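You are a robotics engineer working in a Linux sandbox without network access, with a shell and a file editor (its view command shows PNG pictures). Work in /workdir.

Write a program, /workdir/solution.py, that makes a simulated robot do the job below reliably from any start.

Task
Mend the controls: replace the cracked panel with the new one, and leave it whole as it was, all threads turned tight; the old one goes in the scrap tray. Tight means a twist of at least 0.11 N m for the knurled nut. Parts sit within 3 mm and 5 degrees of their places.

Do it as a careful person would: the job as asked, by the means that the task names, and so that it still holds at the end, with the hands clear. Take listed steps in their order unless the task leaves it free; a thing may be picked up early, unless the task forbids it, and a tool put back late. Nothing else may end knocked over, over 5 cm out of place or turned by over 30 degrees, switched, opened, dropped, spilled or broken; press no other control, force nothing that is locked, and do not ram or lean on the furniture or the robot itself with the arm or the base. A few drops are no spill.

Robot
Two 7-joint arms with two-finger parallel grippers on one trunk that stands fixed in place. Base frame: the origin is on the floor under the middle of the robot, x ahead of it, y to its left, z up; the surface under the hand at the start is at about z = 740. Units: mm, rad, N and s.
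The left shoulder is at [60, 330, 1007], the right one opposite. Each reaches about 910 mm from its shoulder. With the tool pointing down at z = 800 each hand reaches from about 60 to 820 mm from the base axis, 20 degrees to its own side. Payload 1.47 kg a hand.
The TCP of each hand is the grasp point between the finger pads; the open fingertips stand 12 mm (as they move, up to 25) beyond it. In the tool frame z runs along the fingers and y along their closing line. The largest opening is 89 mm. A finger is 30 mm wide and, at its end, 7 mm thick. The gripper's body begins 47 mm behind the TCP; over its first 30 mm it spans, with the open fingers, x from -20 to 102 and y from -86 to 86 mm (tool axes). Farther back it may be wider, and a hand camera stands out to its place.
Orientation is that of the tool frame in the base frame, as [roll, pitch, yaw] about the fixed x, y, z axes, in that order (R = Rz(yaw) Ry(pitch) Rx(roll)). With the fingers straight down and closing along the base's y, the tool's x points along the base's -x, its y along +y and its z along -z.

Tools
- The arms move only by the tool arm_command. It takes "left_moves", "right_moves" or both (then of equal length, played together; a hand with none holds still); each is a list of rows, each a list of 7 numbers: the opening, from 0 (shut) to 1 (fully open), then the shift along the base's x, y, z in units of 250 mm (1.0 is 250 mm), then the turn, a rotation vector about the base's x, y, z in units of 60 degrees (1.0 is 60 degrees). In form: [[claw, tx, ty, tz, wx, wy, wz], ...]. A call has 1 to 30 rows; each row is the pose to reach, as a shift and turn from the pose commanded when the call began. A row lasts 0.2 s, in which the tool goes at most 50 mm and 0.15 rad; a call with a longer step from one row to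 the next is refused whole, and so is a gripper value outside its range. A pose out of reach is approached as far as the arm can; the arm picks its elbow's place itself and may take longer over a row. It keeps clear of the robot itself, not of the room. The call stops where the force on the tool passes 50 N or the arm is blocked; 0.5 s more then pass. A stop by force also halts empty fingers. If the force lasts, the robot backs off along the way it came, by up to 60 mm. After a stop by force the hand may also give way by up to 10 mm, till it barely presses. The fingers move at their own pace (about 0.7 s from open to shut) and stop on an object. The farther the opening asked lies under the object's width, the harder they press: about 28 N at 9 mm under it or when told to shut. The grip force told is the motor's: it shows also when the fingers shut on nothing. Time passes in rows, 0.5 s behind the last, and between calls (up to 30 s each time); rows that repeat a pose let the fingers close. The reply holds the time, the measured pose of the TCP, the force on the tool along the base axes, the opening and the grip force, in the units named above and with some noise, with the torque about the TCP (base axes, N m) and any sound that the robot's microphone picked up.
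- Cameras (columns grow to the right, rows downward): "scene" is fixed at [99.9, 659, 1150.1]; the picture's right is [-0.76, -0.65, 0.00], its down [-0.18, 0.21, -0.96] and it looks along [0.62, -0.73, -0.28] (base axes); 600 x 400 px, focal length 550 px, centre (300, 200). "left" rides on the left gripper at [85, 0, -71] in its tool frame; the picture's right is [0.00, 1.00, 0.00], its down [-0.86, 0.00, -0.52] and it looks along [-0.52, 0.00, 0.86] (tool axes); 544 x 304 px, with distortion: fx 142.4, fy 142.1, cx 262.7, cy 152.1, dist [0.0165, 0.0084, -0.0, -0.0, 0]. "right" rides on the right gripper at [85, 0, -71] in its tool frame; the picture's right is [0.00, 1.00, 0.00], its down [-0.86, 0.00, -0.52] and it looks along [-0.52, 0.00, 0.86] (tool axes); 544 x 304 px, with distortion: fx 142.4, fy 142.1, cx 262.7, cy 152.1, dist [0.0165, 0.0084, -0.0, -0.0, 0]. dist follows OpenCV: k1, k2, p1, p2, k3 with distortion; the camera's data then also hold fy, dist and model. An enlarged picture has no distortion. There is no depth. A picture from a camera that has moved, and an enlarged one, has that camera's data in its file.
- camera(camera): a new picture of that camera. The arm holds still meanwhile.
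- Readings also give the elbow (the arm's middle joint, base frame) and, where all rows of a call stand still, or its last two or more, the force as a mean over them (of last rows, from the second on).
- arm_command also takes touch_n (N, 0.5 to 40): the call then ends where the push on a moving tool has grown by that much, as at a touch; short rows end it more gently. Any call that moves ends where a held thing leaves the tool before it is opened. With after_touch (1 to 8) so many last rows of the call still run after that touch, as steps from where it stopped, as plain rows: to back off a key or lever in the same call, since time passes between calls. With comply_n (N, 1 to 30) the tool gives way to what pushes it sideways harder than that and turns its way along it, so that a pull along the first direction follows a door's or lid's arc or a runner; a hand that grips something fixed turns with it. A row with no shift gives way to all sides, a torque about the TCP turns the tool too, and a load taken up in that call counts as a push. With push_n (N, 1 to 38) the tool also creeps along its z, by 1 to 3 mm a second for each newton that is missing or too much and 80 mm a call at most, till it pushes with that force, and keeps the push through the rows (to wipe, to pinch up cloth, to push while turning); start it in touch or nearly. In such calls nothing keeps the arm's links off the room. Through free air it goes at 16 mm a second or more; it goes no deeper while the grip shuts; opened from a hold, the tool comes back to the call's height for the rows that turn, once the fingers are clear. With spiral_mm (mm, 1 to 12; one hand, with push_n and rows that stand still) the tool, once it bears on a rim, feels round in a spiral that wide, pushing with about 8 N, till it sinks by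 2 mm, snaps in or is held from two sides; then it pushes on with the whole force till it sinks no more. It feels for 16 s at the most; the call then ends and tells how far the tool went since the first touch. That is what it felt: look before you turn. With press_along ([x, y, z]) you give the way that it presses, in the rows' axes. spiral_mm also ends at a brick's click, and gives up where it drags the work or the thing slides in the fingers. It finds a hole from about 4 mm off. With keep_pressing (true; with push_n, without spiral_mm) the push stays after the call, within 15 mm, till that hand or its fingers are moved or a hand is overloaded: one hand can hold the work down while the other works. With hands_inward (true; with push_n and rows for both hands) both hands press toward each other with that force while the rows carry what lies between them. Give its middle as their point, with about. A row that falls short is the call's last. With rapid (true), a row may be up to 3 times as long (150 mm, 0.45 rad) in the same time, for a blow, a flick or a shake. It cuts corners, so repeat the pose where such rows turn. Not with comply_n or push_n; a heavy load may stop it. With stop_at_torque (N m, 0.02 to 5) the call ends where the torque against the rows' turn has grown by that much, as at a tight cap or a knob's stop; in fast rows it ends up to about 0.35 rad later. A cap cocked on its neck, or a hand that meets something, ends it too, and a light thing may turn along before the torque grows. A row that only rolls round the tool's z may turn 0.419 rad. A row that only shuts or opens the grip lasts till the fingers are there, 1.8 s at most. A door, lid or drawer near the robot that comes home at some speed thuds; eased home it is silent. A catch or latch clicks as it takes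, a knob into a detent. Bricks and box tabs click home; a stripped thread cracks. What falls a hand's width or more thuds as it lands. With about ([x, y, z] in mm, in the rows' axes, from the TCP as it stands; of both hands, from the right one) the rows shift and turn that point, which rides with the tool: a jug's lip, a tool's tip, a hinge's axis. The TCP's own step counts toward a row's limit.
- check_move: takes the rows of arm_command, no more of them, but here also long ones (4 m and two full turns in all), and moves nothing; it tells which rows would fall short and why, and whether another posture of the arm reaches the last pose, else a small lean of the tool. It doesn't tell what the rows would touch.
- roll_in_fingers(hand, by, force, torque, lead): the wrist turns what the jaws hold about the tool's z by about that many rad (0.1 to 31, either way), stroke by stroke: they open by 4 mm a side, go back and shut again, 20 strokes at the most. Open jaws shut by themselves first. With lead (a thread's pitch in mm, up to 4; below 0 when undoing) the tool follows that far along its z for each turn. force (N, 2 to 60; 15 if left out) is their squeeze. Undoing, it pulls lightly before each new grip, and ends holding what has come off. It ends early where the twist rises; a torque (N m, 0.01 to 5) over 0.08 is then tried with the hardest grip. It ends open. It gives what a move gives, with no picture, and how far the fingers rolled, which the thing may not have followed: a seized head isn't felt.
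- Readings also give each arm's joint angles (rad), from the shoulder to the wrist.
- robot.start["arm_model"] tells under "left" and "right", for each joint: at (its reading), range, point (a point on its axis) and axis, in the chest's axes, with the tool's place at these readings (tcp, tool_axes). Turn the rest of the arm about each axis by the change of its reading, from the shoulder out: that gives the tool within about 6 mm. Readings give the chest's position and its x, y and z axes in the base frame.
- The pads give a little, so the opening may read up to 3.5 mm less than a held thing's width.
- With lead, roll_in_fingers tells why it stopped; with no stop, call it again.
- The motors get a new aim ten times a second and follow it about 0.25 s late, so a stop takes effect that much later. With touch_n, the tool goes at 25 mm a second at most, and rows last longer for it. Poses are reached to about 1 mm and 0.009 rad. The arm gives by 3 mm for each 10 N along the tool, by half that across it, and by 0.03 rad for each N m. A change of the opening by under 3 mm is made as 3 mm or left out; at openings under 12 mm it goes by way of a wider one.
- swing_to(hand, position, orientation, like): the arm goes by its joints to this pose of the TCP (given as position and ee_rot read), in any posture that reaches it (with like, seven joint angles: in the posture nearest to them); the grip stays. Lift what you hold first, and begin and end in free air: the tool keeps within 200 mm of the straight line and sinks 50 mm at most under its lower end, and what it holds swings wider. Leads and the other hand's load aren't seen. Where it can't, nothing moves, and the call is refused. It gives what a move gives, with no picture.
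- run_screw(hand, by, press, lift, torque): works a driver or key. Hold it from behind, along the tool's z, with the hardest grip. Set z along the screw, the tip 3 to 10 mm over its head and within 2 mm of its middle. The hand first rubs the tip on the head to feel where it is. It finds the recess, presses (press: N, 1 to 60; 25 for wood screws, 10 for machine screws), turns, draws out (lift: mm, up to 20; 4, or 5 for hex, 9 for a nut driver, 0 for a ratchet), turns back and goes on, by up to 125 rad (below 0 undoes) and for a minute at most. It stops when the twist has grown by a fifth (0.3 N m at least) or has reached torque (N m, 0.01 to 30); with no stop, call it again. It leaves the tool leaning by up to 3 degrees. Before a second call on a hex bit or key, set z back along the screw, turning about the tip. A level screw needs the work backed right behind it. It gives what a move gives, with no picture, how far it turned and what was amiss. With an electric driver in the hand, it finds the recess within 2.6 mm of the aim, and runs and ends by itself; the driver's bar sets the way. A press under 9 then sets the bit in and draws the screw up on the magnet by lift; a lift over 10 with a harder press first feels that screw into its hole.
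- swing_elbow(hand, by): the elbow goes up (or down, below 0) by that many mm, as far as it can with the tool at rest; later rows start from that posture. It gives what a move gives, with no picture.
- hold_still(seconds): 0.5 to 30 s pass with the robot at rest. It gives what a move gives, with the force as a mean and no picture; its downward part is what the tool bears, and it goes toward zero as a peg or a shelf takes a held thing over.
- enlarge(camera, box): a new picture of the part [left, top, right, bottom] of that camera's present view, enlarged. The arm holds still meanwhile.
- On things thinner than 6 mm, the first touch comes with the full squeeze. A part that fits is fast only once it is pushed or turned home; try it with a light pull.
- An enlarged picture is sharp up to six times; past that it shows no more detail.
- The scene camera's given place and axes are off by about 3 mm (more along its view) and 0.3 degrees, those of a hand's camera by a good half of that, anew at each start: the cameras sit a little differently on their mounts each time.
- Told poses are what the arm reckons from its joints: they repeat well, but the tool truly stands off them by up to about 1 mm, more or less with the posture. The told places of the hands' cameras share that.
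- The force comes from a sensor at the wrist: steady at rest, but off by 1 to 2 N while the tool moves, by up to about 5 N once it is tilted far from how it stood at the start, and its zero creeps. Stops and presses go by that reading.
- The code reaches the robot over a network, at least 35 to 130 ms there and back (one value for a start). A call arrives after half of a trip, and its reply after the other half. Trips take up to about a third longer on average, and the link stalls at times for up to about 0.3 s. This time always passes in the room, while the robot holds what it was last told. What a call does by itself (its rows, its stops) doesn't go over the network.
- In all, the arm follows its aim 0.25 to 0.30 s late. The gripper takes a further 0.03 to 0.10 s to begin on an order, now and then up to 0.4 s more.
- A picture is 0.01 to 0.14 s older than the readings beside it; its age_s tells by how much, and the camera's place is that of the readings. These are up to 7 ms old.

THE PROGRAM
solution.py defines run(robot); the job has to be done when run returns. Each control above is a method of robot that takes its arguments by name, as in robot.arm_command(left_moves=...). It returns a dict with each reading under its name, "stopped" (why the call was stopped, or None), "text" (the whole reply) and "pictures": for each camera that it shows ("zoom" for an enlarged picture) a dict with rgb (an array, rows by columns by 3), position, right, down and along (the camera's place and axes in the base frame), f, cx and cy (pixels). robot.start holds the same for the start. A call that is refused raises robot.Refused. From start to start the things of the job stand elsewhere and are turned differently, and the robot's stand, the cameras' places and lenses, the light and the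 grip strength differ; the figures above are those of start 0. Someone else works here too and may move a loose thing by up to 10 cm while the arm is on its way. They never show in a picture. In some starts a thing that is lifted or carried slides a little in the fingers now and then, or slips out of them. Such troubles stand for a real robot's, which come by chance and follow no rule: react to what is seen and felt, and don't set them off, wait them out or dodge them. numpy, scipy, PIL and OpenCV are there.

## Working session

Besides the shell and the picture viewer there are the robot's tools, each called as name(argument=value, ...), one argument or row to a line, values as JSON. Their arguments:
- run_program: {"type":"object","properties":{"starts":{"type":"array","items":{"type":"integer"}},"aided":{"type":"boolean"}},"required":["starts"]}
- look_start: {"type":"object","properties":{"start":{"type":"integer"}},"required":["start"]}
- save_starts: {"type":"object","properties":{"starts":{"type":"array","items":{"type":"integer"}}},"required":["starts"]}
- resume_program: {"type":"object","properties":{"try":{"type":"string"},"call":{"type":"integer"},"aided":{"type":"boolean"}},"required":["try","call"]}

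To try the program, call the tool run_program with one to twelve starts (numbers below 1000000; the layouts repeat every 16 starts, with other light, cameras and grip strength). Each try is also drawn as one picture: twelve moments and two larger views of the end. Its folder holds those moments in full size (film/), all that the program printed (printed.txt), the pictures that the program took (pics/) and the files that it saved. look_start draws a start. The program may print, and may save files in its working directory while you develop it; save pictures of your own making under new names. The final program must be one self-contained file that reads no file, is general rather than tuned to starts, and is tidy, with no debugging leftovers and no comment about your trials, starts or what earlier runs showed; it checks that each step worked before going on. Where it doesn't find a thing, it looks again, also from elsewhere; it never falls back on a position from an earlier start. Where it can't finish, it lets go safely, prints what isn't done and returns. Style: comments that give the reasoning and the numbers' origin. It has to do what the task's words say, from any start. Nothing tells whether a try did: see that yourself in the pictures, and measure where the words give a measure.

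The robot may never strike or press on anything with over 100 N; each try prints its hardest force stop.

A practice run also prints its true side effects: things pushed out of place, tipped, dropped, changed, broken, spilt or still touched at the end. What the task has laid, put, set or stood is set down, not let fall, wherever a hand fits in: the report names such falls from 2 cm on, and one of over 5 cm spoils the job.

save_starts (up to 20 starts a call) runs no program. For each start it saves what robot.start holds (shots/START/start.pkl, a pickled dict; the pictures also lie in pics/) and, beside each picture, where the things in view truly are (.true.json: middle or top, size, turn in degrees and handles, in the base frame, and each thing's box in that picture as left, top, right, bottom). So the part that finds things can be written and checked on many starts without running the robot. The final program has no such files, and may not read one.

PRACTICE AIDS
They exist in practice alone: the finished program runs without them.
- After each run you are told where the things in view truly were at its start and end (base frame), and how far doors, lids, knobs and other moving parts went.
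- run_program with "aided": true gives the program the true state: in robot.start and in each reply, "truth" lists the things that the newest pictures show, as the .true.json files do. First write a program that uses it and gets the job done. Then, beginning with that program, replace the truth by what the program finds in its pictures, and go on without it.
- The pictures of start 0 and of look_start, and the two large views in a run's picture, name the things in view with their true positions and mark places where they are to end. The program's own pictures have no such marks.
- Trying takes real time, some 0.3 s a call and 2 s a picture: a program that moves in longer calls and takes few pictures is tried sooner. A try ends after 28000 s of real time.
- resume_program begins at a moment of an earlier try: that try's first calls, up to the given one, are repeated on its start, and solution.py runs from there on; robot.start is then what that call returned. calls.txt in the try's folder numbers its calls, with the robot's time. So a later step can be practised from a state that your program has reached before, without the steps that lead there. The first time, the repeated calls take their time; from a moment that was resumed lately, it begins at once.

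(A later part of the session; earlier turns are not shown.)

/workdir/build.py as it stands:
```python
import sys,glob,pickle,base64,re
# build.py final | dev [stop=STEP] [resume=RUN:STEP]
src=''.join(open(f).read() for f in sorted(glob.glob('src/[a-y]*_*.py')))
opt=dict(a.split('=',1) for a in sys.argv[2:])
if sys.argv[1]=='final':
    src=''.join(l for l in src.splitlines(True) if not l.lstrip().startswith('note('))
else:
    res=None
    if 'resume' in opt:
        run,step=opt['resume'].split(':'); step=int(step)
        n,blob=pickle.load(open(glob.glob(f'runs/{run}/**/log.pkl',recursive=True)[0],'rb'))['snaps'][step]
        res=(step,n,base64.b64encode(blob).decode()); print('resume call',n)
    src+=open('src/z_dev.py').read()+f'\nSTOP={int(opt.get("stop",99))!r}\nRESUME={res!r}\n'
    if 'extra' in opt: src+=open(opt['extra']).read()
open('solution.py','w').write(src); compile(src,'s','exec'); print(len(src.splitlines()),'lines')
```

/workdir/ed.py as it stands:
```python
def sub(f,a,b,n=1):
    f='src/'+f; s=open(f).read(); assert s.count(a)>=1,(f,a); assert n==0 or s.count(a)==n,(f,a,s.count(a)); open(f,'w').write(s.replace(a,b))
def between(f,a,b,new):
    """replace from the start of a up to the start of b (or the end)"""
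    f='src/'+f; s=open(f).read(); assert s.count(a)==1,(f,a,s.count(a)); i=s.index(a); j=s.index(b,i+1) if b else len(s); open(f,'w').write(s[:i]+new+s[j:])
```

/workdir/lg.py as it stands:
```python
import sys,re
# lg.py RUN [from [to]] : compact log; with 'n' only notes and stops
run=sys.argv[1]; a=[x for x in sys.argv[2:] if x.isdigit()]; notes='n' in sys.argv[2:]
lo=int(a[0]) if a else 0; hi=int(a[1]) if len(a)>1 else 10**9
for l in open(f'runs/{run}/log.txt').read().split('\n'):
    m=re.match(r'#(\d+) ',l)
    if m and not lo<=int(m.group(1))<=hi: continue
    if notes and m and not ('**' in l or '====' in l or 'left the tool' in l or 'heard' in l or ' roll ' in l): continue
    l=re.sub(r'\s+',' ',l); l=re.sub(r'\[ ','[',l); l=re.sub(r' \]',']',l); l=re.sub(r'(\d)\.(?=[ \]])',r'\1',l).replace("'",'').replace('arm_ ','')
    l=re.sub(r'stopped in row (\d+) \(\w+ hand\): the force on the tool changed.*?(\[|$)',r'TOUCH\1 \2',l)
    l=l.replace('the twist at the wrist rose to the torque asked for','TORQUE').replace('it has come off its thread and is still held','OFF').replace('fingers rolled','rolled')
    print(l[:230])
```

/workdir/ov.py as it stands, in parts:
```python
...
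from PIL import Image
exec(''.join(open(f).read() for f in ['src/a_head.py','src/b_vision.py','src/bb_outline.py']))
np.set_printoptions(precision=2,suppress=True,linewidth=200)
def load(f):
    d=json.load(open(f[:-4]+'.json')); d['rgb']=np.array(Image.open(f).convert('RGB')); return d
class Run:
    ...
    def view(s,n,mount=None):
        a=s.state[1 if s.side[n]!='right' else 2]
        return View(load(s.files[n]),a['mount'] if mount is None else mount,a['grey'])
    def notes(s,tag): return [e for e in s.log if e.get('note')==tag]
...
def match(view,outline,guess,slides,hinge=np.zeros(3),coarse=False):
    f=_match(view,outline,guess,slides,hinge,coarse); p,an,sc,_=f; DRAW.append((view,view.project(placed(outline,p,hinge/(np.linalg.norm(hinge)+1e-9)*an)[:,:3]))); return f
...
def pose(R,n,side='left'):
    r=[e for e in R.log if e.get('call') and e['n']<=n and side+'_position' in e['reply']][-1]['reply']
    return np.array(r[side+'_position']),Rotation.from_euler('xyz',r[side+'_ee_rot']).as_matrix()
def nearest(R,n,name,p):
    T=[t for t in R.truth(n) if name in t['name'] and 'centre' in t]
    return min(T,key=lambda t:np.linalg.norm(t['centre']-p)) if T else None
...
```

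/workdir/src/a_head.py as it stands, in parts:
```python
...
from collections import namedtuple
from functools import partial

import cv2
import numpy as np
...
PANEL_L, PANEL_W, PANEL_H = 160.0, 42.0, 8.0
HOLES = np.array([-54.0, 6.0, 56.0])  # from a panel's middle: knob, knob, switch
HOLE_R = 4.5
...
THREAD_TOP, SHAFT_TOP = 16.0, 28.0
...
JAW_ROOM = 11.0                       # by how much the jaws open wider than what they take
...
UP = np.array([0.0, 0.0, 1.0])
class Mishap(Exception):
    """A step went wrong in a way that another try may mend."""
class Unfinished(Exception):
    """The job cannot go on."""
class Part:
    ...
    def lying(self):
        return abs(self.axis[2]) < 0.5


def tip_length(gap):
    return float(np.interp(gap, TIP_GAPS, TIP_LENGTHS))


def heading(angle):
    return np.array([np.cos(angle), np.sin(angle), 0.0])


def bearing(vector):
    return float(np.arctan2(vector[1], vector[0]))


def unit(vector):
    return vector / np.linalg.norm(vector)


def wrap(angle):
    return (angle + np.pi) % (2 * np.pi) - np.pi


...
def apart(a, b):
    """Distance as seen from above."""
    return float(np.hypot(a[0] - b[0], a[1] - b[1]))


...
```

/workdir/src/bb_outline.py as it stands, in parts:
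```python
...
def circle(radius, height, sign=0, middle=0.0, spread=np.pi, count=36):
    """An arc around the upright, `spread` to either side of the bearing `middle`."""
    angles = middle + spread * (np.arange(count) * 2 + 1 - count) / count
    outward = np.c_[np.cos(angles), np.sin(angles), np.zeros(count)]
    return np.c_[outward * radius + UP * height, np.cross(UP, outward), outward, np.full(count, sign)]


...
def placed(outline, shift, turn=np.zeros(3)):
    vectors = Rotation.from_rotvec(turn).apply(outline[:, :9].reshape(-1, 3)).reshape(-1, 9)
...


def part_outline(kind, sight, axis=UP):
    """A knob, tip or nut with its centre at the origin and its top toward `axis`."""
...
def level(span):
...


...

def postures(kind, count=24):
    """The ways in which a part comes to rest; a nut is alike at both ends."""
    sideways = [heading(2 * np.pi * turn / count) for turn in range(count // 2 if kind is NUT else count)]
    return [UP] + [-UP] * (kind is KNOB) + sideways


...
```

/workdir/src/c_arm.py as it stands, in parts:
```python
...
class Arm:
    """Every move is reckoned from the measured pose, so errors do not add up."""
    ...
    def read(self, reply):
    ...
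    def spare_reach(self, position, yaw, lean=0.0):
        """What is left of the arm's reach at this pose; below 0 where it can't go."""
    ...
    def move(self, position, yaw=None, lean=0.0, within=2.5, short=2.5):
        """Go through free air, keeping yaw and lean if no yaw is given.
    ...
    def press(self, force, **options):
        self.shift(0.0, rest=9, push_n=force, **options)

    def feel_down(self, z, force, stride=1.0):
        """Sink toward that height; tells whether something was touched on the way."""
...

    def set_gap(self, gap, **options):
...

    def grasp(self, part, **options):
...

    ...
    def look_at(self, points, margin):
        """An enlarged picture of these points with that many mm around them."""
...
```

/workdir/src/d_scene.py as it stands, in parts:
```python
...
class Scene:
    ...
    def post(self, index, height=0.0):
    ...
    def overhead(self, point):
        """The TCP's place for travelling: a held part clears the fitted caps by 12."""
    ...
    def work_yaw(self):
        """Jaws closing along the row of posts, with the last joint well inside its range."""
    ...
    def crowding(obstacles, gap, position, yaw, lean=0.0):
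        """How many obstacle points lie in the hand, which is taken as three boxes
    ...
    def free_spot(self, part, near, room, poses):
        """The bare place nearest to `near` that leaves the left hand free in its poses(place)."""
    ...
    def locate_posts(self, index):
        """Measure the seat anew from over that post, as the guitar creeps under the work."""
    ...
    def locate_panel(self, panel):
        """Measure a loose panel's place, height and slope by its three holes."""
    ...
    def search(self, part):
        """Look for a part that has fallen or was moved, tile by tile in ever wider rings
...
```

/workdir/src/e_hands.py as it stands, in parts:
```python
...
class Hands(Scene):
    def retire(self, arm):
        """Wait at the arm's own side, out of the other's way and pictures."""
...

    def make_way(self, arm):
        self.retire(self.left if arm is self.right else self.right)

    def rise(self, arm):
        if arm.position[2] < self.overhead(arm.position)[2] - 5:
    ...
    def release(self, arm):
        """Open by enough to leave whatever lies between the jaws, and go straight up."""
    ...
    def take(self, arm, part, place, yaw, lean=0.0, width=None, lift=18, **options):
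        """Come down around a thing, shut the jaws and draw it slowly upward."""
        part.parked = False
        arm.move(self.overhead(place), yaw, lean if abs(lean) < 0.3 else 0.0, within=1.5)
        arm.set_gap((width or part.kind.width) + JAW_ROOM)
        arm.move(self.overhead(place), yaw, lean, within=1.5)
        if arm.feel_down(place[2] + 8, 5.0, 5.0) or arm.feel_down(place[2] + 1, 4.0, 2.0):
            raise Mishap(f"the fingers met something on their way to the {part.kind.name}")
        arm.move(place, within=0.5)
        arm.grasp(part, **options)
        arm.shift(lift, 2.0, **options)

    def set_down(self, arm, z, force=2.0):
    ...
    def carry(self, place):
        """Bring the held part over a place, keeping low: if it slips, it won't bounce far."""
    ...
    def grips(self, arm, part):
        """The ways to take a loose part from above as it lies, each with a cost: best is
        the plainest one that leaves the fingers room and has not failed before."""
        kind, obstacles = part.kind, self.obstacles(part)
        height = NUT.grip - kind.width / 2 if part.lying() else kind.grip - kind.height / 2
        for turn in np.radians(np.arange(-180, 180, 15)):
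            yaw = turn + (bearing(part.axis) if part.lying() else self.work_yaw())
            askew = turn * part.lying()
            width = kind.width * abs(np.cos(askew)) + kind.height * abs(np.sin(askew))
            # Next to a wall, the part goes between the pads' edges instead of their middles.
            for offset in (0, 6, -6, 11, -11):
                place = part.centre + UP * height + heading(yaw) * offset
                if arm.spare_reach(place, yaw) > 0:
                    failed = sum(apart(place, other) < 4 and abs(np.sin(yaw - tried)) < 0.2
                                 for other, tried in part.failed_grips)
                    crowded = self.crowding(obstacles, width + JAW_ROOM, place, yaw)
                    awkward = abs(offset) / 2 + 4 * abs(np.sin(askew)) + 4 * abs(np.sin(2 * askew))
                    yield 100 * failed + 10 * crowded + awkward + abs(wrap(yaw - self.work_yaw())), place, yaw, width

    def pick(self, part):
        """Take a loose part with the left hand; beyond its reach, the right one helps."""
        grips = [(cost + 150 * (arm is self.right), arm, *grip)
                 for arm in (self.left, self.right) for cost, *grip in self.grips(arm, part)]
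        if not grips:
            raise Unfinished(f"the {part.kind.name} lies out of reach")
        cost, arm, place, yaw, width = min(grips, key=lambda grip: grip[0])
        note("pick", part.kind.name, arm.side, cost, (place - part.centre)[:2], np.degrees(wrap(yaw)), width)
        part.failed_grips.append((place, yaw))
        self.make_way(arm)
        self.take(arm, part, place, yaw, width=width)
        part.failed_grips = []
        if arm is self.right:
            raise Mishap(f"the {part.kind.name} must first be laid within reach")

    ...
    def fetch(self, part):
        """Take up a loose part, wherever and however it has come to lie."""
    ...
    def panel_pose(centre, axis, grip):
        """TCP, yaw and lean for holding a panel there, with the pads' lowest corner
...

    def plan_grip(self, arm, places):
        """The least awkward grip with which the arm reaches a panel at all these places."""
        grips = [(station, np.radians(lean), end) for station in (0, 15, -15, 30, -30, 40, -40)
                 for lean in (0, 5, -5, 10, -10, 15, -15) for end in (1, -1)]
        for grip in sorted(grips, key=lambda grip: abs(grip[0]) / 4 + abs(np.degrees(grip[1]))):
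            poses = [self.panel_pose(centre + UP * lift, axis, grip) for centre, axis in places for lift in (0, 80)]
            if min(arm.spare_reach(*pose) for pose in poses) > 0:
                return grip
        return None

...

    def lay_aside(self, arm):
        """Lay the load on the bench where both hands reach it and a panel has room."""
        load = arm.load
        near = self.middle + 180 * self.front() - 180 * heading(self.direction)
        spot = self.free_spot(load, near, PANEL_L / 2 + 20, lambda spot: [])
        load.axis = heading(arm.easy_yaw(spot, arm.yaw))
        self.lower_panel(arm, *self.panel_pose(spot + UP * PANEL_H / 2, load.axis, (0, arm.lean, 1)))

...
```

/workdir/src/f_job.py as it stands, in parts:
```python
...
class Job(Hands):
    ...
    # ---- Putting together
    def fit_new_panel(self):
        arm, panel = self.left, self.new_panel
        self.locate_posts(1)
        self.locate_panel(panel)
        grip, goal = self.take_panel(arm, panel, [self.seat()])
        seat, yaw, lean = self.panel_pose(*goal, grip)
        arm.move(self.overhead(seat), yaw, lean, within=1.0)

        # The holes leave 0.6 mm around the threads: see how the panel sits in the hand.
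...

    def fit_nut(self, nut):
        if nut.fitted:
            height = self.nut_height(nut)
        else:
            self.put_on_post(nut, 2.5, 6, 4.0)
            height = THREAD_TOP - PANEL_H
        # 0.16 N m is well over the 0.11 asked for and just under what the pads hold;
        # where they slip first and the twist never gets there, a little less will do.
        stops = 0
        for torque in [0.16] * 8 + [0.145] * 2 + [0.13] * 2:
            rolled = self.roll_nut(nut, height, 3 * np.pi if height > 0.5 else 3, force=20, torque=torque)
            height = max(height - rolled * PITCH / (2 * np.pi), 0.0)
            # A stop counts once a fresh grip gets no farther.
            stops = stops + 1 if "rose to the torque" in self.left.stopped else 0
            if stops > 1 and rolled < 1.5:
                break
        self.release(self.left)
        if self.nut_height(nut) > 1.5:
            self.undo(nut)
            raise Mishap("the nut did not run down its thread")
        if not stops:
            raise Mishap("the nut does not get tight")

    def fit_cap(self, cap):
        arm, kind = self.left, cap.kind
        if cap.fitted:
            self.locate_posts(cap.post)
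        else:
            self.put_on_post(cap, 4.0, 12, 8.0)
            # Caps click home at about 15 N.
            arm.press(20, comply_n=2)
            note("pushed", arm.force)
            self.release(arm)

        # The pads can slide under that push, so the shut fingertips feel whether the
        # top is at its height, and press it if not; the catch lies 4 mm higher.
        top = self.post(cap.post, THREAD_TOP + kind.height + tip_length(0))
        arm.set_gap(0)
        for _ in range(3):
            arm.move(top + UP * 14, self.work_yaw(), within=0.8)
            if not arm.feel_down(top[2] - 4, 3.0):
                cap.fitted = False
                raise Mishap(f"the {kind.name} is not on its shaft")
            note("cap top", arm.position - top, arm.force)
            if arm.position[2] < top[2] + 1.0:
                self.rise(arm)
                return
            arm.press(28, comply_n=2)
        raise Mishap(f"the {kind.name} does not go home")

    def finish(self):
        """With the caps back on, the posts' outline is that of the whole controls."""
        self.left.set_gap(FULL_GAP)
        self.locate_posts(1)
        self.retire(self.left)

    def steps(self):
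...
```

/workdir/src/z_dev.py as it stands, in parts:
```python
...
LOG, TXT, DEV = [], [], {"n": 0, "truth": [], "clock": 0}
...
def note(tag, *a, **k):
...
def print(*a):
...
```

```bash
cd /workdir && for s in 8 10 11 12 13 14; do python lg.py 021_start$s n | grep "held knob\|held sw\| on knob\| on sw\|spiral [ks]\|cap top\|on nut\|spiral nut" | sed 's/stopped in row 10 (left hand)//; s/\*\* //; s/^#[0-9]* //; s/switch //' | cut -c1-62 | awk '{printf "%s | ", $0} /cap top|on nut/{print ""}' ; echo; done; python lg.py 021_start5 381 393 | cut -c1-330
```

```text
on nut [-0.87 -0.36 -0.68] [-1.3 0.5 0.9] TOUCH17  | 
on nut [0.59 -0.23 -0.88] [-0.2 0.3 0.3] TOUCH18  | 
on nut [-0.24 -0.25 -0.38] [-0.3 0.4 0.2] TOUCH18  | 
held knob 0.178 0.741 | on knob [0.24 -0.57 10.92] [0.1 -0.1 0.2] TOUCH6  | spiral knob [2.74 0.03 0.02] [-8.9 -1.9 10.6]  | cap top [0.66 -0.2 -0.38] [-0.3 0.6 1] | 
held knob 1.06 0.749 | on knob [0.61 -0.6 9.72] [0.8 -0.2 0.1] TOUCH8  | spiral knob [1.01 -0.4 0.72] [-9.1 0.9 10.1]  | cap top [0.35 -0.14 -0.38] [-0.3 0.5 0.9] | 
held tip -0.000 0.762 | on tip [0.15 0.04 11.72] [-0.7 0.3 0.3] TOUCH7  | spiral tip [-0.25 -0.56 3.82] [0.1 -0.3 1.1] : it sank and bea | cap top [0.45 0.14 -0.58] [-0.3 0.3 1.1] | 

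on nut [0.38 0.57 1.81] [0.1 -0.3 -0.2] TOUCH16  | 
on nut [-0.68 0.71 -0.78] [0.7 0.2 0.3] TOUCH18  | 
on nut [-0.06 0.55 -0.38] [0 0.4 0.1] TOUCH18  | 
held knob 0.176 0.739 | on knob [0.11 -0.25 11.62] [-0.4 0.4 -0.2] TOUCH8  | spiral knob [-1.09 0.35 0.82] [-0.1 1.2 1.1] : it sank and bea | cap top [-0.06 0.23 -0.48] [0 0.8 0.1] | 
held knob -0.470 0.727 | on knob [0.33 -0.52 10.42] [-0.1 0.4 0.4] TOUCH8  | spiral knob [-1.47 2.08 -0.48] [-1.1 -0.3 1.8] : it sank and b | cap top [-0.3 0.15 -0.28] [0.2 0.4 0.6] | 
held tip -0.257 0.795 | on tip [0.13 -0.42 12.52] [-0.3 0.7 0.2] TOUCH6  | spiral tip [-0.27 0.28 3.72] [0.7 0.3 0.8] : it sank and bears | cap top [-0.42 0.02 -0.58] [-0.1 0.4 0.5] | 

on nut [0.17 -0.26 -0.58] [0.5 -0.7 0.3] TOUCH18  | 
on nut [-0.49 0.1 -0.78] [0.6 -1 0.4] TOUCH18  | 
on nut [-0.45 -0.6 -0.68] [0.5 -0.2 0.3] TOUCH18  | 
held knob -0.350 0.753 | on knob [0.09 -0.37 10.52] [0.5 -0.3 0.3] TOUCH7  | spiral knob [1.59 -0.87 -0.38] [-5.8 3.1 8.3]  | cap top [0.34 -0.32 -0.08] [0.3 0 0.3] | 
held knob 0.408 0.767 | on knob [0.1 -0.16 1.12] [0.6 -0.3 0.6] TOUCH17  | cap top [-0.11 0.69 0.12] [0.7 0 0.7] | 
held tip -0.255 0.806 | on tip [0.08 -0.6 8.52] [0.4 -0.1 0.6] TOUCH11  | spiral tip [-0.42 -0.4 -0.68] [1.1 -0.4 0.4] : it sank and bea | cap top [0.23 -0.47 -0.18] [0.6 0 0.5] | 

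on nut [-0.32 0.09 -0.48] [-0.4 0.3 0.5] TOUCH18  | 
on nut [-0.21 0.05 1.42] [-1.5 1.3 0.7] TOUCH15  | 
on nut [-0.23 0.44 -0.28] [-1.1 0.5 0.6] TOUCH17  | 
held knob -1.36 0.745 | on knob [-0.1 0.2 10.62] [-0.8 0.5 0] TOUCH9  | spiral knob [-0.7 0.9 0.22] [-0.7 0.6 1.3] : it sank and bears | cap top [0.34 0.9 0.02] [-0.7 0.5 0.9] | 
held knob -0.236 0.715 | on knob [-0.36 0.07 10.92] [-0.7 0 0.1] TOUCH8  | spiral knob [-0.66 0.77 1.12] [-0.4 0.6 2.3] : it sank and bea | cap top [0.58 0.2 -0.18] [-0.4 0.5 0.8] | 
held tip -1.73 0.792 | on tip [-0.64 0.04 11.42] [-0.6 0.6 0.1] TOUCH7  | spiral tip [-1.64 0.44 2.52] [0 0.4 0.8] : it sank and bears a | cap top [0.47 -0.19 -0.28] [-0.3 0.2 0.9] | 

on nut [0.22 0.12 0.13] [0.1 -0.5 0.3] TOUCH16  | 
on nut [-0.25 -0.37 -0.37] [-0.3 -0.4 0.7] TOUCH17  | 
on nut [0.07 -0.01 -0.38] [-0.4 -0.2 0.9] TOUCH17  | 
held knob 0.059 0.753 | on knob [0.17 0.01 1.52] [-0.8 0.3 1.5] TOUCH18  | cap top [-0.19 0.21 -0.08] [-0.7 0.1 1.1] | 
held knob 0.411 0.781 | on knob [-0.01 0.08 1.22] [-0.8 0.1 0.7] TOUCH16  | cap top [0.08 0.22 -0.28] [-1.2 0.5 1.3] | 
held tip 0.000 0.803 | on tip [0.2 0.28 11.42] [-1.1 0.3 1] TOUCH6  | spiral tip [-0.1 -0.22 3.22] [-0.7 0.1 1.2] : it sank and bear | cap top [-0.2 0.28 -0.48] [-1.1 0.4 1.1] | 

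on nut [0.38 -0.52 10.92] [-0.3 0 0.1] TOUCH8  | 
spiral nut [-4.52 2.38 -1.48] [-0.3 -0.8 5.9]  | on nut [-0.34 0.3 2.22] [-0.3 -0.4 0.5] TOUCH15  | 
on nut [-0.17 -0.24 -0.38] [-0.2 -0.4 0.1] TOUCH17  | 
held knob 0.590 0.758 | on knob [0.61 -0.43 12.12] [-0.5 -0.5 0.5] TOUCH7  | spiral knob [0.81 1.67 1.12] [-1.2 -0.9 1.6] : it sank and bea | cap top [0.22 0.78 -0.28] [-0.6 -0.5 0.4] | 
held knob -0.708 0.754 | on knob [0.4 -0.53 11.32] [-0.5 -0.4 0.5] TOUCH7  | spiral knob [-0.9 2.07 0.52] [-1 -0.7 1.7] : it sank and bears | cap top [0 -0.63 -0.38] [-0.6 -0.7 0.5] | 
held tip 0.323 0.791 | on tip [0.36 -0.35 11.92] [-0.5 -0.3 0.3] TOUCH7  | spiral tip [-0.04 0.55 3.62] [0.5 -0.6 0.2] : it sank and bear | cap top [-0.06 -0.49 -0.68] [-0.3 -0.4 0.6] | 

#381 1772.4 l 4 [0.05 -0.01 -0.89] p=[626.1 157.6 840.1] yaw=-172.6 t=[3 -0] f=[-0.1 0.1 0.3] gap=22.8 
#382 1773.8 l 4 [-0.44 -0.01 -0.73] p=[625.2 157.6 839.7] yaw=-172.6 t=[3 -0] f=[0.2 0.1 0.1] gap=22.8 
#383 1775.3 l 4 [0.05 -0.01 -0.51] p=[625.2 157.3 838.9] yaw=-172.6 t=[-5 -1] f=[0.2 0.2 0.2] gap=22.8 
#384 1777.6 l 19 [-0 -0 -18.12] {touch_n: 4.0} p=[625.5 157.2 834.2] yaw=-172.6 t=[-5 -1] f=[-0.1 -0.2 0.2] gap=22.8 TOUCH9 
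#384 ** on knob [0.21 -0.38 10.42] [-0.1 -0.2 0.2] TOUCH9 
#385 1790.3 l 10 [0 0 0] {push_n: 12, spiral_mm: 3} p=[626.6 164.9 824.3] yaw=-172.2 t=[0 -4] f=[-0.1 -2.6 6.4] gap=22.4 [the left tool went since the first touch: [1.0, 8.1, -0.2]]
#385 ** spiral knob [1.31 7.32 0.52] [-0.1 -2.6 6.4] 
#386 1792.9 l 10 [0 0 0] {push_n: 20, comply_n: 2} p=[626.6 164.7 821.5] yaw=-172.7 t=[12 -0] f=[-0.9 -0.3 19.4] gap=21.9 [heard: snap]
#386 ** pushed [-0.9 -0.3 19.4]
#387 1794.7 l 3 [0 0 0] p=[626.6 164.7 821.5] yaw=-172.7 t=[12 -0] f=[0.1 -0.4 0.4] gap=34.3 
#388 1796.2 l 4 [0 0 35.28] p=[621.2 167 842.4] yaw=-172.7 t=[-17 4] f=[-0.1 -0.1 0] gap=34.3 
#389 1797.6 l 4 [5.4 -2.3 14.38] p=[626.9 165.3 856.9] yaw=-172.7 t=[-5 -2] f=[-0.1 -0.3 0.2] gap=34.3 
#390 1799.6 l 3 [0 0 0] p=[626.9 165.3 856.9] yaw=-172.7 t=[-5 -2] f=[-0.1 0 -0.1] gap=0.0 
#391 1801.1 l 4 [-1.72 -7.73 -4.82] p=[625.4 156.7 852] yaw=-172.7 t=[4 -1] f=[0.4 0.1 0.4] gap=0.0 
#392 1802.5 l 4 [-0.12 0.48 0.04] p=[625.1 157.8 851.9] yaw=-172.7 t=[4 -1] f=[0.3 0 0] gap=0.0 
#393 1806.7 l 18 [-0 -0 -17.82] {touch_n: 3.0} p=[624.8 157.9 837.8] yaw=-172.7 t=[2 -1] f=[0 -0.3 0.9] gap=0.0 TOUCH18 
#393 ** cap top [-0.38 0.33 -0.28] [0 -0.3 0.9]
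```

```bash
cd /workdir && python - <<'E'
import pickle,numpy as np
np.set_printoptions(precision=1,suppress=True,linewidth=200)
import re
for s in (5,8,10,11,12,13,14):
    T=[l for l in open(f'runs/021_start{s}/log.txt').read().split('\n') if re.match(r'#\d+ [\d.]+ arm_',l)]
    def P(l): return np.array(re.search(r'p=\[(.*?)\]',l).group(1).split(),float)
    def S(l): return np.array(re.search(r'l \d+ \[(.*?)\]',l).group(1).split(),float)
    def F(l): return np.array(re.search(r'f=\[(.*?)\]',l).group(1).split(),float)
    for i,l in enumerate(T):
        if "'push_n': 20" in l or ("spiral" in l and 'press_along' in l):
            print(s,l.split()[0],'F',F(l),'open moved',P(T[i+1])-P(l),'then err',P(T[i+2])-P(T[i+1])-S(T[i+2]), 'prev spiral' if 'spiral' in T[i-1] else '', 'measured' in T[i-1])
E
python lg.py 021_start5 387 388 | cut -c1-300; grep "^#388" runs/021_start5/log.txt; sed -n 386,391p runs/021_start5/calls.txt | cut -c1-400
```

```text
5 #225 F [-0.1 -0.2  0.1] open moved [ 0.  -0.1  0. ] then err [ 0.6 -0.3  0.2]  False
5 #359 F [-2.1  1.3 18.2] open moved [0.  0.1 0. ] then err [ -4.6   1.7 -14.3] prev spiral True
5 #386 F [-0.9 -0.3 19.4] open moved [0. 0. 0.] then err [ -5.4   2.3 -14.4] prev spiral False
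5 #415 F [-3.4  0.5 20.3] open moved [0.  0.  0.2] then err [ -4.4   1.1 -13.7] prev spiral True
8 #383 F [-2.5  0.  19.4] open moved [0.1 0.  0. ] then err [ -3.7   4.2 -15.2] prev spiral False
8 #406 F [-3.4  1.6 20.6] open moved [0. 0. 0.] then err [ -3.2   3.1 -13.7] prev spiral False
8 #433 F [-1.2  1.  17.4] open moved [0.  0.  0.1] then err [ -4.2   1.  -12.4] prev spiral True
10 #359 F [-0.8  1.1 17.9] open moved [0. 0. 0.] then err [ -4.2   2.7 -13.6] prev spiral True
10 #391 F [-2.6  1.3 20. ] open moved [0. 0. 0.] then err [ -4.4   1.6 -12.2] prev spiral True
10 #419 F [-0.8  0.7 18.6] open moved [-0.1  0.   0.2] then err [ -3.9   2.5 -12.4] prev spiral True
11 #369 F [-1.   0.2 19.1] open moved [0.  0.  0.1] then err [ -3.9   1.9 -14.4] prev spiral False
11 #394 F [ 1.2 -0.4 16.5] open moved [0. 0. 0.] then err [ -4.3   1.7 -13.2]  False
11 #422 F [-1.9  0.8 20.2] open moved [-0.1  0.   0.2] then err [ -4.6   1.6 -14.3] prev spiral True
12 #387 F [-2.2  1.7 18.9] open moved [0.  0.1 0.1] then err [ -3.7   2.7 -15.2] prev spiral True
12 #415 F [-1.8  1.6 19.4] open moved [-0.1 -0.1  0.1] then err [ -4.5   2.4 -14. ] prev spiral True
12 #447 F [-2.4  1.3 19.2] open moved [0.  0.  0.2] then err [ -4.1   1.6 -14.4] prev spiral True
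13 #399 F [-1.6  1.4 17.8] open moved [0.  0.1 0.1] then err [ -4.3   1.1 -13.9]  False
13 #424 F [-3.9  1.5 20.5] open moved [-0.1  0.   0. ] then err [ -4.8   1.4 -14.9]  False
13 #457 F [-1.8  0.3 18.3] open moved [0.  0.  0.2] then err [ -4.3   0.9 -13.7] prev spiral True
14 #378 F [-2.   0.  18.1] open moved [-0.1  0.   0. ] then err [ -4.1   2.3 -12.3] prev spiral True
14 #409 F [-2.1  1.1 19.7] open moved [ 0.  -0.1  0. ] then err [ -4.5   1.7 -12.2] prev spiral True
14 #434 F [-3.2  0.5 19.8] open moved [0.  0.  0.2] then err [ -4.1   2.1 -12.2] prev spiral True
#387 1794.7 l 3 [0 0 0] p=[626.6 164.7 821.5] yaw=-172.7 t=[12 -0] f=[0.1 -0.4 0.4] gap=34.3 
#388 1796.2 l 4 [0 0 35.28] p=[621.2 167 842.4] yaw=-172.7 t=[-17 4] f=[-0.1 -0.1 0] gap=34.3 
#388 1796.2 arm_ l 4 [ 0.    0.   35.28]  p=[621.2 167.  842.4] yaw=-172.7 t=[-17.   4.] f=[-0.1 -0.1  0. ] gap=34.3  
386 1792.9 s arm_command
387 1794.7 s arm_command
388 1796.2 s arm_command
389 1797.6 s arm_command
390 1799.6 s arm_command
391 1801.1 s arm_command
```

```bash
cd /workdir && cat > t10.py <<'E'
exec(open('ov.py').read())
import time
def row(axis_turn=np.zeros(3)): pass
def find_row(view, top, axis):
    across=np.cross(UP,axis)
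    ring=circle(HOLE_R,0.0,-1,count=28)
    holes=np.concatenate([placed(ring,axis*h) for h in HOLES])
    rough=match(view,holes,top-2*UP,[axis*8,UP*5,across*1.5],across*0.3,coarse=True)
    turn=across*rough.turned
    axis=Rotation.from_rotvec(turn).apply(axis)
    fits=[match(view,placed(ring,0.0,turn),rough.place+axis*h,[axis*2.5,across*1.5]) for h in HOLES]
    def misfit(p):
        return np.ravel([np.cross(unit(f.place-view.eye),p[:3]+unit(p[3:])*h-view.eye) for f,h in zip(fits,HOLES)])
    p=least_squares(misfit,np.r_[rough.place,axis]).x
    return p[:3],unit(p[3:]),[f.score for f in fits],rough,misfit(p)
for name in sorted(glob.glob('runs/021_*')+glob.glob('runs/018_*')):
    R=Run(name[5:])
    for e in R.notes('holes in hand'):
        n=e['n']; v=R.view(n); p,A=pose(R,n); t=nearest(R,n,'new panel',p)
        g=[x for x in R.notes('grip') if x['n']<n][-1]['a'][0]
        station,lean,end=g
        yaw=bearing(A[:,1])-np.pi/2; axis=heading(yaw)*end
        top=p+A[:,2]*23.8-axis*station+UP*(7-15*np.sin(abs(lean)))
        t0=time.time(); c,a,sc,rough,m=find_row(v,top,axis)
        on=[x for x in R.notes('panel on') if x['n']>n][0]['a'][0]
        sp=[x['a'][0] for x in R.notes('panel spiral') if x['n']>n]
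        print(name[5:],g[0],round(g[1],2),'d',c-top,'tilt',round(np.degrees(a[2]),2),'yaw',round(wrap(bearing(a)-bearing(axis)),4),'truth',c-UP*4-t['centre'],t['tilt'],np.round(sc,2),round(rough.score,2),round(np.abs(m).max(),2),'old',e['a'][0],'final',(sp[-1] if sp else on),round(time.time()-t0,1))
E
python t10.py
```

```text
018_start1 0 0.0 d [-0.48 -1.24 -0.82] tilt -0.09 yaw 0.0007 truth [-0.98 -0.7  -0.32] 0 [0.69 0.56 0.76] 0.66 0.02 old [-0.49 -2.07  0.  ] final [ 0.03 -0.65  0.52] 0.4
018_start2 0 0.0 d [0.31 1.52 0.3 ] tilt -0.32 yaw 0.0018 truth [ 0.35  0.88 -0.5 ] 1 [0.66 0.73 0.74] 0.7 0.0 old [0.3  1.72 0.  ] final [ 0.29 -0.41 -0.78] 0.4
021_start10 0 0.0 d [-0.58 -0.28 -0.07] tilt 0.04 yaw -0.0014 truth [-0.14 -0.72 -0.77] 0 [0.68 0.73 0.81] 0.73 0.06 old [-0.57 -0.36  0.  ] final [-0.02 -0.28 -0.28] 0.4
021_start11 30 0.09 d [-0.45  0.85 -1.49] tilt 1.1 yaw 0.0035 truth [-0.18  1.17 -1.42] 0 [0.76 0.69 0.77] 0.72 0.04 old [-0.44  0.42  0.  ] final [ 0.51 -0.59  0.11] 0.4
021_start12 15 0.09 d [-0.08 -2.94 -0.05] tilt 0.39 yaw 0.0017 truth [-0.05 -1.1   0.63] 0 [0.8  0.69 0.79] 0.75 0.06 old [-0.19 -2.87  0.  ] final [ 0.33 -0.49  0.71] 0.4
021_start13 30 0.0 d [-0.54 -1.1  -0.6 ] tilt 0.61 yaw 0.0058 truth [-1.55  0.21 -0.5 ] 0 [0.81 0.65 0.77] 0.71 0.05 old [-0.55 -1.27  0.  ] final [ 0.6  -0.87  0.22] 0.4
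021_start14 0 0.0 d [ 0.21  0.1  -0.83] tilt -0.32 yaw -0.0013 truth [ 0.34 -0.6  -0.83] 1 [0.68 0.77 0.83] 0.75 0.04 old [ 0.41 -0.79  0.  ] final [ 0.52 -0.39  0.12] 0.4
021_start15 0 0.0 d [ 0.    0.59 -3.36] tilt 0.47 yaw -0.0012 truth [-0.05 -0.69 -0.26] 1 [0.7  0.68 0.8 ] 0.72 0.06 old [ 0.55 -2.82  0.  ] final [0.1  1.24 2.13] 0.4
021_start5 30 0.09 d [ 0.08  0.45 -4.44] tilt 4.51 yaw 0.0023 truth [ 0.46  1.26 -1.95] 4 [0.77 0.71 0.73] 0.73 0.04 old [-0.07  0.17  0.  ] final [0.42 0.25 0.71] 0.3
021_start8 15 0.17 d [-0.4  -2.05 -1.18] tilt 0.89 yaw 0.0057 truth [-0.94  0.41 -0.51] 0 [0.81 0.64 0.75] 0.7 0.03 old [-0.39 -2.35  0.  ] final [ 0.36 -0.85  1.07] 0.4
```

```bash
cd /workdir && python - <<'E'
from ed import *
sub('bb_outline.py','''def postures(kind, count=24):''','''def find_held_panel(view, top, axis):
    """The middle of a held panel's top, its axis and the score.  Between the pads it may
    slide and swing, and three holes at known distances tell all that from one side."""
    across, ring = np.cross(UP, axis), circle(HOLE_R, 0.0, -1)
    holes = np.concatenate([placed(ring, axis * hole) for hole in HOLES])
    rough = match(view, holes, top, [axis * 9, UP * 7, across * 1.5], across * 0.3, coarse=True)
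    swing = across * rough.turned
    axis = Rotation.from_rotvec(swing).apply(axis)
    fits = [match(view, placed(ring, 0.0, swing), rough.place + axis * hole, level(2)) for hole in HOLES]
    sights = [unit(fit.place - view.eye) for fit in fits]
    pose = least_squares(lambda pose: np.cross(sights, pose[:3] + HOLES[:, None] * unit(pose[3:]) - view.eye).ravel(),
                         np.r_[rough.place, axis]).x
    return pose[:3], unit(pose[3:]), min(fit.score for fit in fits)


def postures(kind, count=24):''')
between('f_job.py','    def fit_new_panel(self):','    def fit_nut(self, nut):','''    def slide_on(self, z, slack):
        """Lower the load over its posts, till the TCP is within `slack` of that height.

        It may catch on the shafts' ends and again on the threads' shoulders.  A yielding
        push comes first, as feeling around drags the guitar once the load is on.
        """
        arm = self.left
        arm.feel_down(z - 4, 3.0)
        note("on", arm.load.kind.name, arm.position[2] - z, arm.stopped[:20], p=arm.position)
        for way in ({"comply_n": 1}, {"spiral_mm": 3}) * 2:
            if arm.position[2] > z + slack:
                arm.press(8, press_along=[0, 0, -1], **way)
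                note("worked", way, arm.position[2] - z, arm.position[:2] - LOG[-2]["k"]["p"][:2], arm.force, p=arm.position)
        if arm.position[2] > z + slack:
            raise Mishap(f"the {arm.load.kind.name} does not go on")

    def press_home(self, part, top):
        """The pads can slide under a push, so the shut fingertips feel whether a part's
        top is at its height, and press it if not; a cap's catch lies 4 mm higher."""
        arm, due = self.left, top + UP * tip_length(0)
        arm.set_gap(0)
        for _ in range(3):
            arm.move(due + UP * 14, self.work_yaw(), within=0.8)
            if not arm.feel_down(due[2] - 4, 3.0):
                part.fitted = False
                raise Mishap(f"the {part.kind.name} is not in its place")
            note("top", part.kind.name, arm.position - due, arm.force)
            if arm.position[2] < due[2] + 1.0:
                self.rise(arm)
                return
            arm.press(28, comply_n=2)
        raise Mishap(f"the {part.kind.name} does not go home")

    def put_on_posts(self, panel):
        arm = self.left
        self.locate_panel(panel)
        grip, (centre, axis) = self.take_panel(arm, panel, [self.seat()])
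        seat, yaw, lean = self.panel_pose(centre, axis, grip)
        arm.move(self.overhead(seat), yaw, lean, within=1.0)

        # The holes leave 0.6 mm around the threads: see how the panel sits in the hand.
        goal = self.middle + UP * PANEL_H
        top = goal + arm.position - seat
        view = arm.look_at([top + axis * station for station in (-60, 60)], 30)
        top, along, score = find_held_panel(view, top, axis)
        note("holes in hand", top - (goal + arm.position - seat), np.degrees(along[2]), score)
        if score < panel.kind.sure:
            raise Mishap("the new panel has shifted in the fingers")
        turn = Rotation.from_rotvec(np.cross(along, axis))
        seat, axes = goal + turn.apply(arm.position - top), turn.as_matrix() @ arm.axes
        yaw = bearing(axes[:, 1]) - np.pi / 2
        arm.move(self.overhead(seat), yaw, -np.arcsin(axes[:, 2] @ heading(yaw)))
        arm.move(seat + UP * (SHAFT_TOP + 4), within=0.4)
        self.slide_on(seat[2], 5.0)
        self.release(arm)
        panel.fitted, (panel.centre, panel.axis) = True, self.seat()

    def fit_new_panel(self):
        self.locate_posts(1)
        if not self.new_panel.fitted:
            self.put_on_posts(self.new_panel)
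        self.press_home(self.new_panel, (self.post(0, PANEL_H) + self.post(1, PANEL_H)) / 2)

    def put_on_post(self, part, slack):
        """Lower a part over its shaft, till its foot is within `slack` of the thread's top."""
        arm, kind = self.left, part.kind
        self.locate_posts(part.post)
        self.fetch(part)
        self.carry(self.post(part.post))

        # The jaws centre it one way; the picture tells where it sits along the pads.
        centre = part.centre
        view = arm.look_at([centre], 25)
        slides = [arm.axes[:, 0] * 8, arm.axes[:, 1] * 0.5]
        fit = match(view, part_outline(kind, centre - view.eye), centre, slides)
        offset = (fit.place - centre) @ arm.axes[:, 0]
        note("held", kind.name, offset, fit.score)
        if fit.score < 0.8 * kind.sure or abs(offset) > 2.5:
            raise Mishap(f"the {kind.name} has shifted in the fingers")
        seat = self.post(part.post, THREAD_TOP + kind.grip) - offset * arm.axes[:, 0]
        arm.move(seat + UP * (SHAFT_TOP - THREAD_TOP + 3), within=0.4)
        self.slide_on(seat[2], slack)
        part.fitted = True

''')
sub('f_job.py','self.put_on_post(nut, 2.5, 6, 4.0)','self.put_on_post(nut, 4.0)')
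between('f_job.py','    def fit_cap(self, cap):','    def finish(self):','''    def fit_cap(self, cap):
        arm = self.left
        if cap.fitted:
            self.locate_posts(cap.post)
        else:
            self.put_on_post(cap, 8.0)
            # Caps click home at about 15 N.
            arm.press(20, comply_n=2)
            note("pushed", arm.force)
            self.release(arm)
        self.press_home(cap, self.post(cap.post, THREAD_TOP + cap.kind.height))

''')
between('e_hands.py','    def plan_grip(self, arm, places):','    def lay_aside(self, arm):','''    def plan_grip(self, arm, panel, *goals):
        """The least awkward grip with which the arm reaches a panel where it lies, and at
        the goal, a centre and an axis.  Off the guitar, things may lie close beside it."""
        obstacles = self.obstacles(panel)[:0 if apart(panel.centre, self.middle) < 5 else None]
        costs = {}
        for grip in product((0, 15, -15, 30, -30, 40, -40), np.radians([0, 5, -5, 10, -10, 15, -15]), (1, -1)):
            poses = [self.panel_pose(centre + UP * lift, axis, grip)
                     for centre, axis in ((panel.centre, panel.axis), *goals) for lift in (0, 80)]
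            if min(arm.spare_reach(*pose) for pose in poses) > 0:
                crowded = self.crowding(obstacles, PANEL_W + JAW_ROOM, *poses[0])
                costs[grip] = (100 * panel.failures(*poses[0][:2]) + 30 * np.log1p(crowded)
                               + abs(grip[0]) / 4 + abs(np.degrees(grip[1])))
        note("grips", arm.side, len(costs), min(costs.values(), default=-1))
        return min(costs.items(), key=lambda item: item[1], default=(None, np.inf))

    def take_panel(self, arm, panel, goals):
        """Lift a panel with a grip that serves at one of the goals, and return both.  If
        there is none, or only a poor one, either hand first lays the panel elsewhere."""
        plans = [(*self.plan_grip(arm, panel, goal), rank * 20, arm, goal) for rank, goal in enumerate(goals)]
        plans += [(*self.plan_grip(helper, panel), 120, helper, None) for helper in (self.left, self.right)]
        grip, _, _, arm, goal = min(plans, key=lambda plan: plan[1] + plan[2])
        if grip is None:
            raise Unfinished(f"the {panel.kind.name} lies out of reach")
        note("grip", grip)
        # Giving way sideways keeps the guitar from being dragged by its posts.
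        self.take(arm, panel, *self.panel_pose(panel.centre, panel.axis, grip), lift=34, comply_n=2)
        if goal is None:
            raise Mishap(f"the {panel.kind.name} must first be laid within reach")
        self.rise(arm)
        return grip, goal

''')
sub('e_hands.py','''        part.parked = False
        arm.move(self.overhead(place), yaw, lean if''','''        part.parked = False
        part.failed_grips.append((place, yaw))
        self.retire(self.left if arm is self.right else self.right)
        arm.move(self.overhead(place), yaw, lean if''')
sub('e_hands.py','''        arm.grasp(part, **options)
''','''        arm.grasp(part, **options)
        part.failed_grips = []
''')
sub('e_hands.py','''        part.failed_grips.append((place, yaw))
        self.make_way(arm)
        self.take(arm, part, place, yaw, width=width)
        part.failed_grips = []
''','''        self.take(arm, part, place, yaw, width=width)
''')
sub('e_hands.py','''    def make_way(self, arm):
        self.retire(self.left if arm is self.right else self.right)

''','')
sub('e_hands.py','''                    failed = sum(apart(place, other) < 4 and abs(np.sin(yaw - tried)) < 0.2
                                 for other, tried in part.failed_grips)
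                    crowded = self.crowding(obstacles, width + JAW_ROOM, place, yaw)
                    awkward = abs(offset) / 2 + 4 * abs(np.sin(askew)) + 4 * abs(np.sin(2 * askew))
                    yield 100 * failed + 10 * crowded + awkward + abs(wrap(yaw - self.work_yaw())), place, yaw, width
''','''                    crowded = self.crowding(obstacles, width + JAW_ROOM, place, yaw)
                    awkward = (abs(offset) / 2 + 4 * abs(np.sin(askew)) + 4 * abs(np.sin(2 * askew))
                               + abs(wrap(yaw - self.work_yaw())))
                    yield 100 * part.failures(place, yaw) + 10 * crowded + awkward, place, yaw, width
''')
sub('a_head.py','''        return abs(self.axis[2]) < 0.5
''','''        return abs(self.axis[2]) < 0.5

    def failures(self, place, yaw):
        """How often much the same grip has failed."""
        return sum(apart(place, other) < 4 and abs(np.sin(yaw - tried)) < 0.2 for other, tried in self.failed_grips)
''')
sub('a_head.py','from functools import partial\n','from functools import partial\nfrom itertools import product\n')
E
python build.py dev && python chk.py
```

```text
1503 lines
undefined []
unused top ['time', 'run']
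unknown attrs []
long lines [816, 848, 855, 903, 929, 931, 1258, 1439, 1443, 1445, 1446, 1482]
```

```bash
cd /workdir && python - <<'E'
from ed import *
sub('e_hands.py','''        spot = self.free_spot(load, near, PANEL_L / 2 + 20, lambda spot: [])
''','''        spot = self.free_spot(load, near, PANEL_L / 2 + 40, lambda spot: [(spot + UP * 25, self.work_yaw())])
''')
sub('e_hands.py','''        obstacles = self.obstacles(panel)[:0 if apart(panel.centre, self.middle) < 5 else None]
''','''        obstacles = self.obstacles(panel) if apart(panel.centre, self.middle) > 5 else np.zeros((0, 3))
''')
E
cat > x_pdrop.py <<'E'

_command = Arm.command
LEFT = {"cracked panel": 2, "new panel": 2}
def _dropping(arm, steps, **options):
    if "rng" not in DEV: DEV["rng"] = np.random.default_rng(int(abs(arm.robot.start["pictures"]["scene"]["position"][0]) * 1000) + SEED)
    rng = DEV["rng"]; name = arm.load.kind.name if arm.load else None
    if LEFT.get(name, 0) > 0 and np.linalg.norm(steps[-1][0][:2]) > 50 and not options:
        LEFT[name] -= 1
        k = int(rng.integers(1, len(steps) - 2))
        _command(arm, steps[:k])
        turn = arm.axes[:, 1] * rng.uniform(-0.14, 0.14) + arm.axes[:, 0] * rng.uniform(-0.1, 0.1)
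        if np.linalg.norm(turn) > 0.14: turn *= 0.14 / np.linalg.norm(turn)
        _command(arm, [(np.zeros(3), turn), (np.zeros(3), 2 * turn)])
        part = arm.load
        arm.set_gap(60); arm.robot.hold_still(seconds=2)
        note("DROPPED", name, part.centre)
        raise Mishap("injected drop")
    _command(arm, steps, **options)
Arm.command = _dropping
SEED = 0
E
python build.py dev stop=9 extra=x_pdrop.py
```

```text
1523 lines
```

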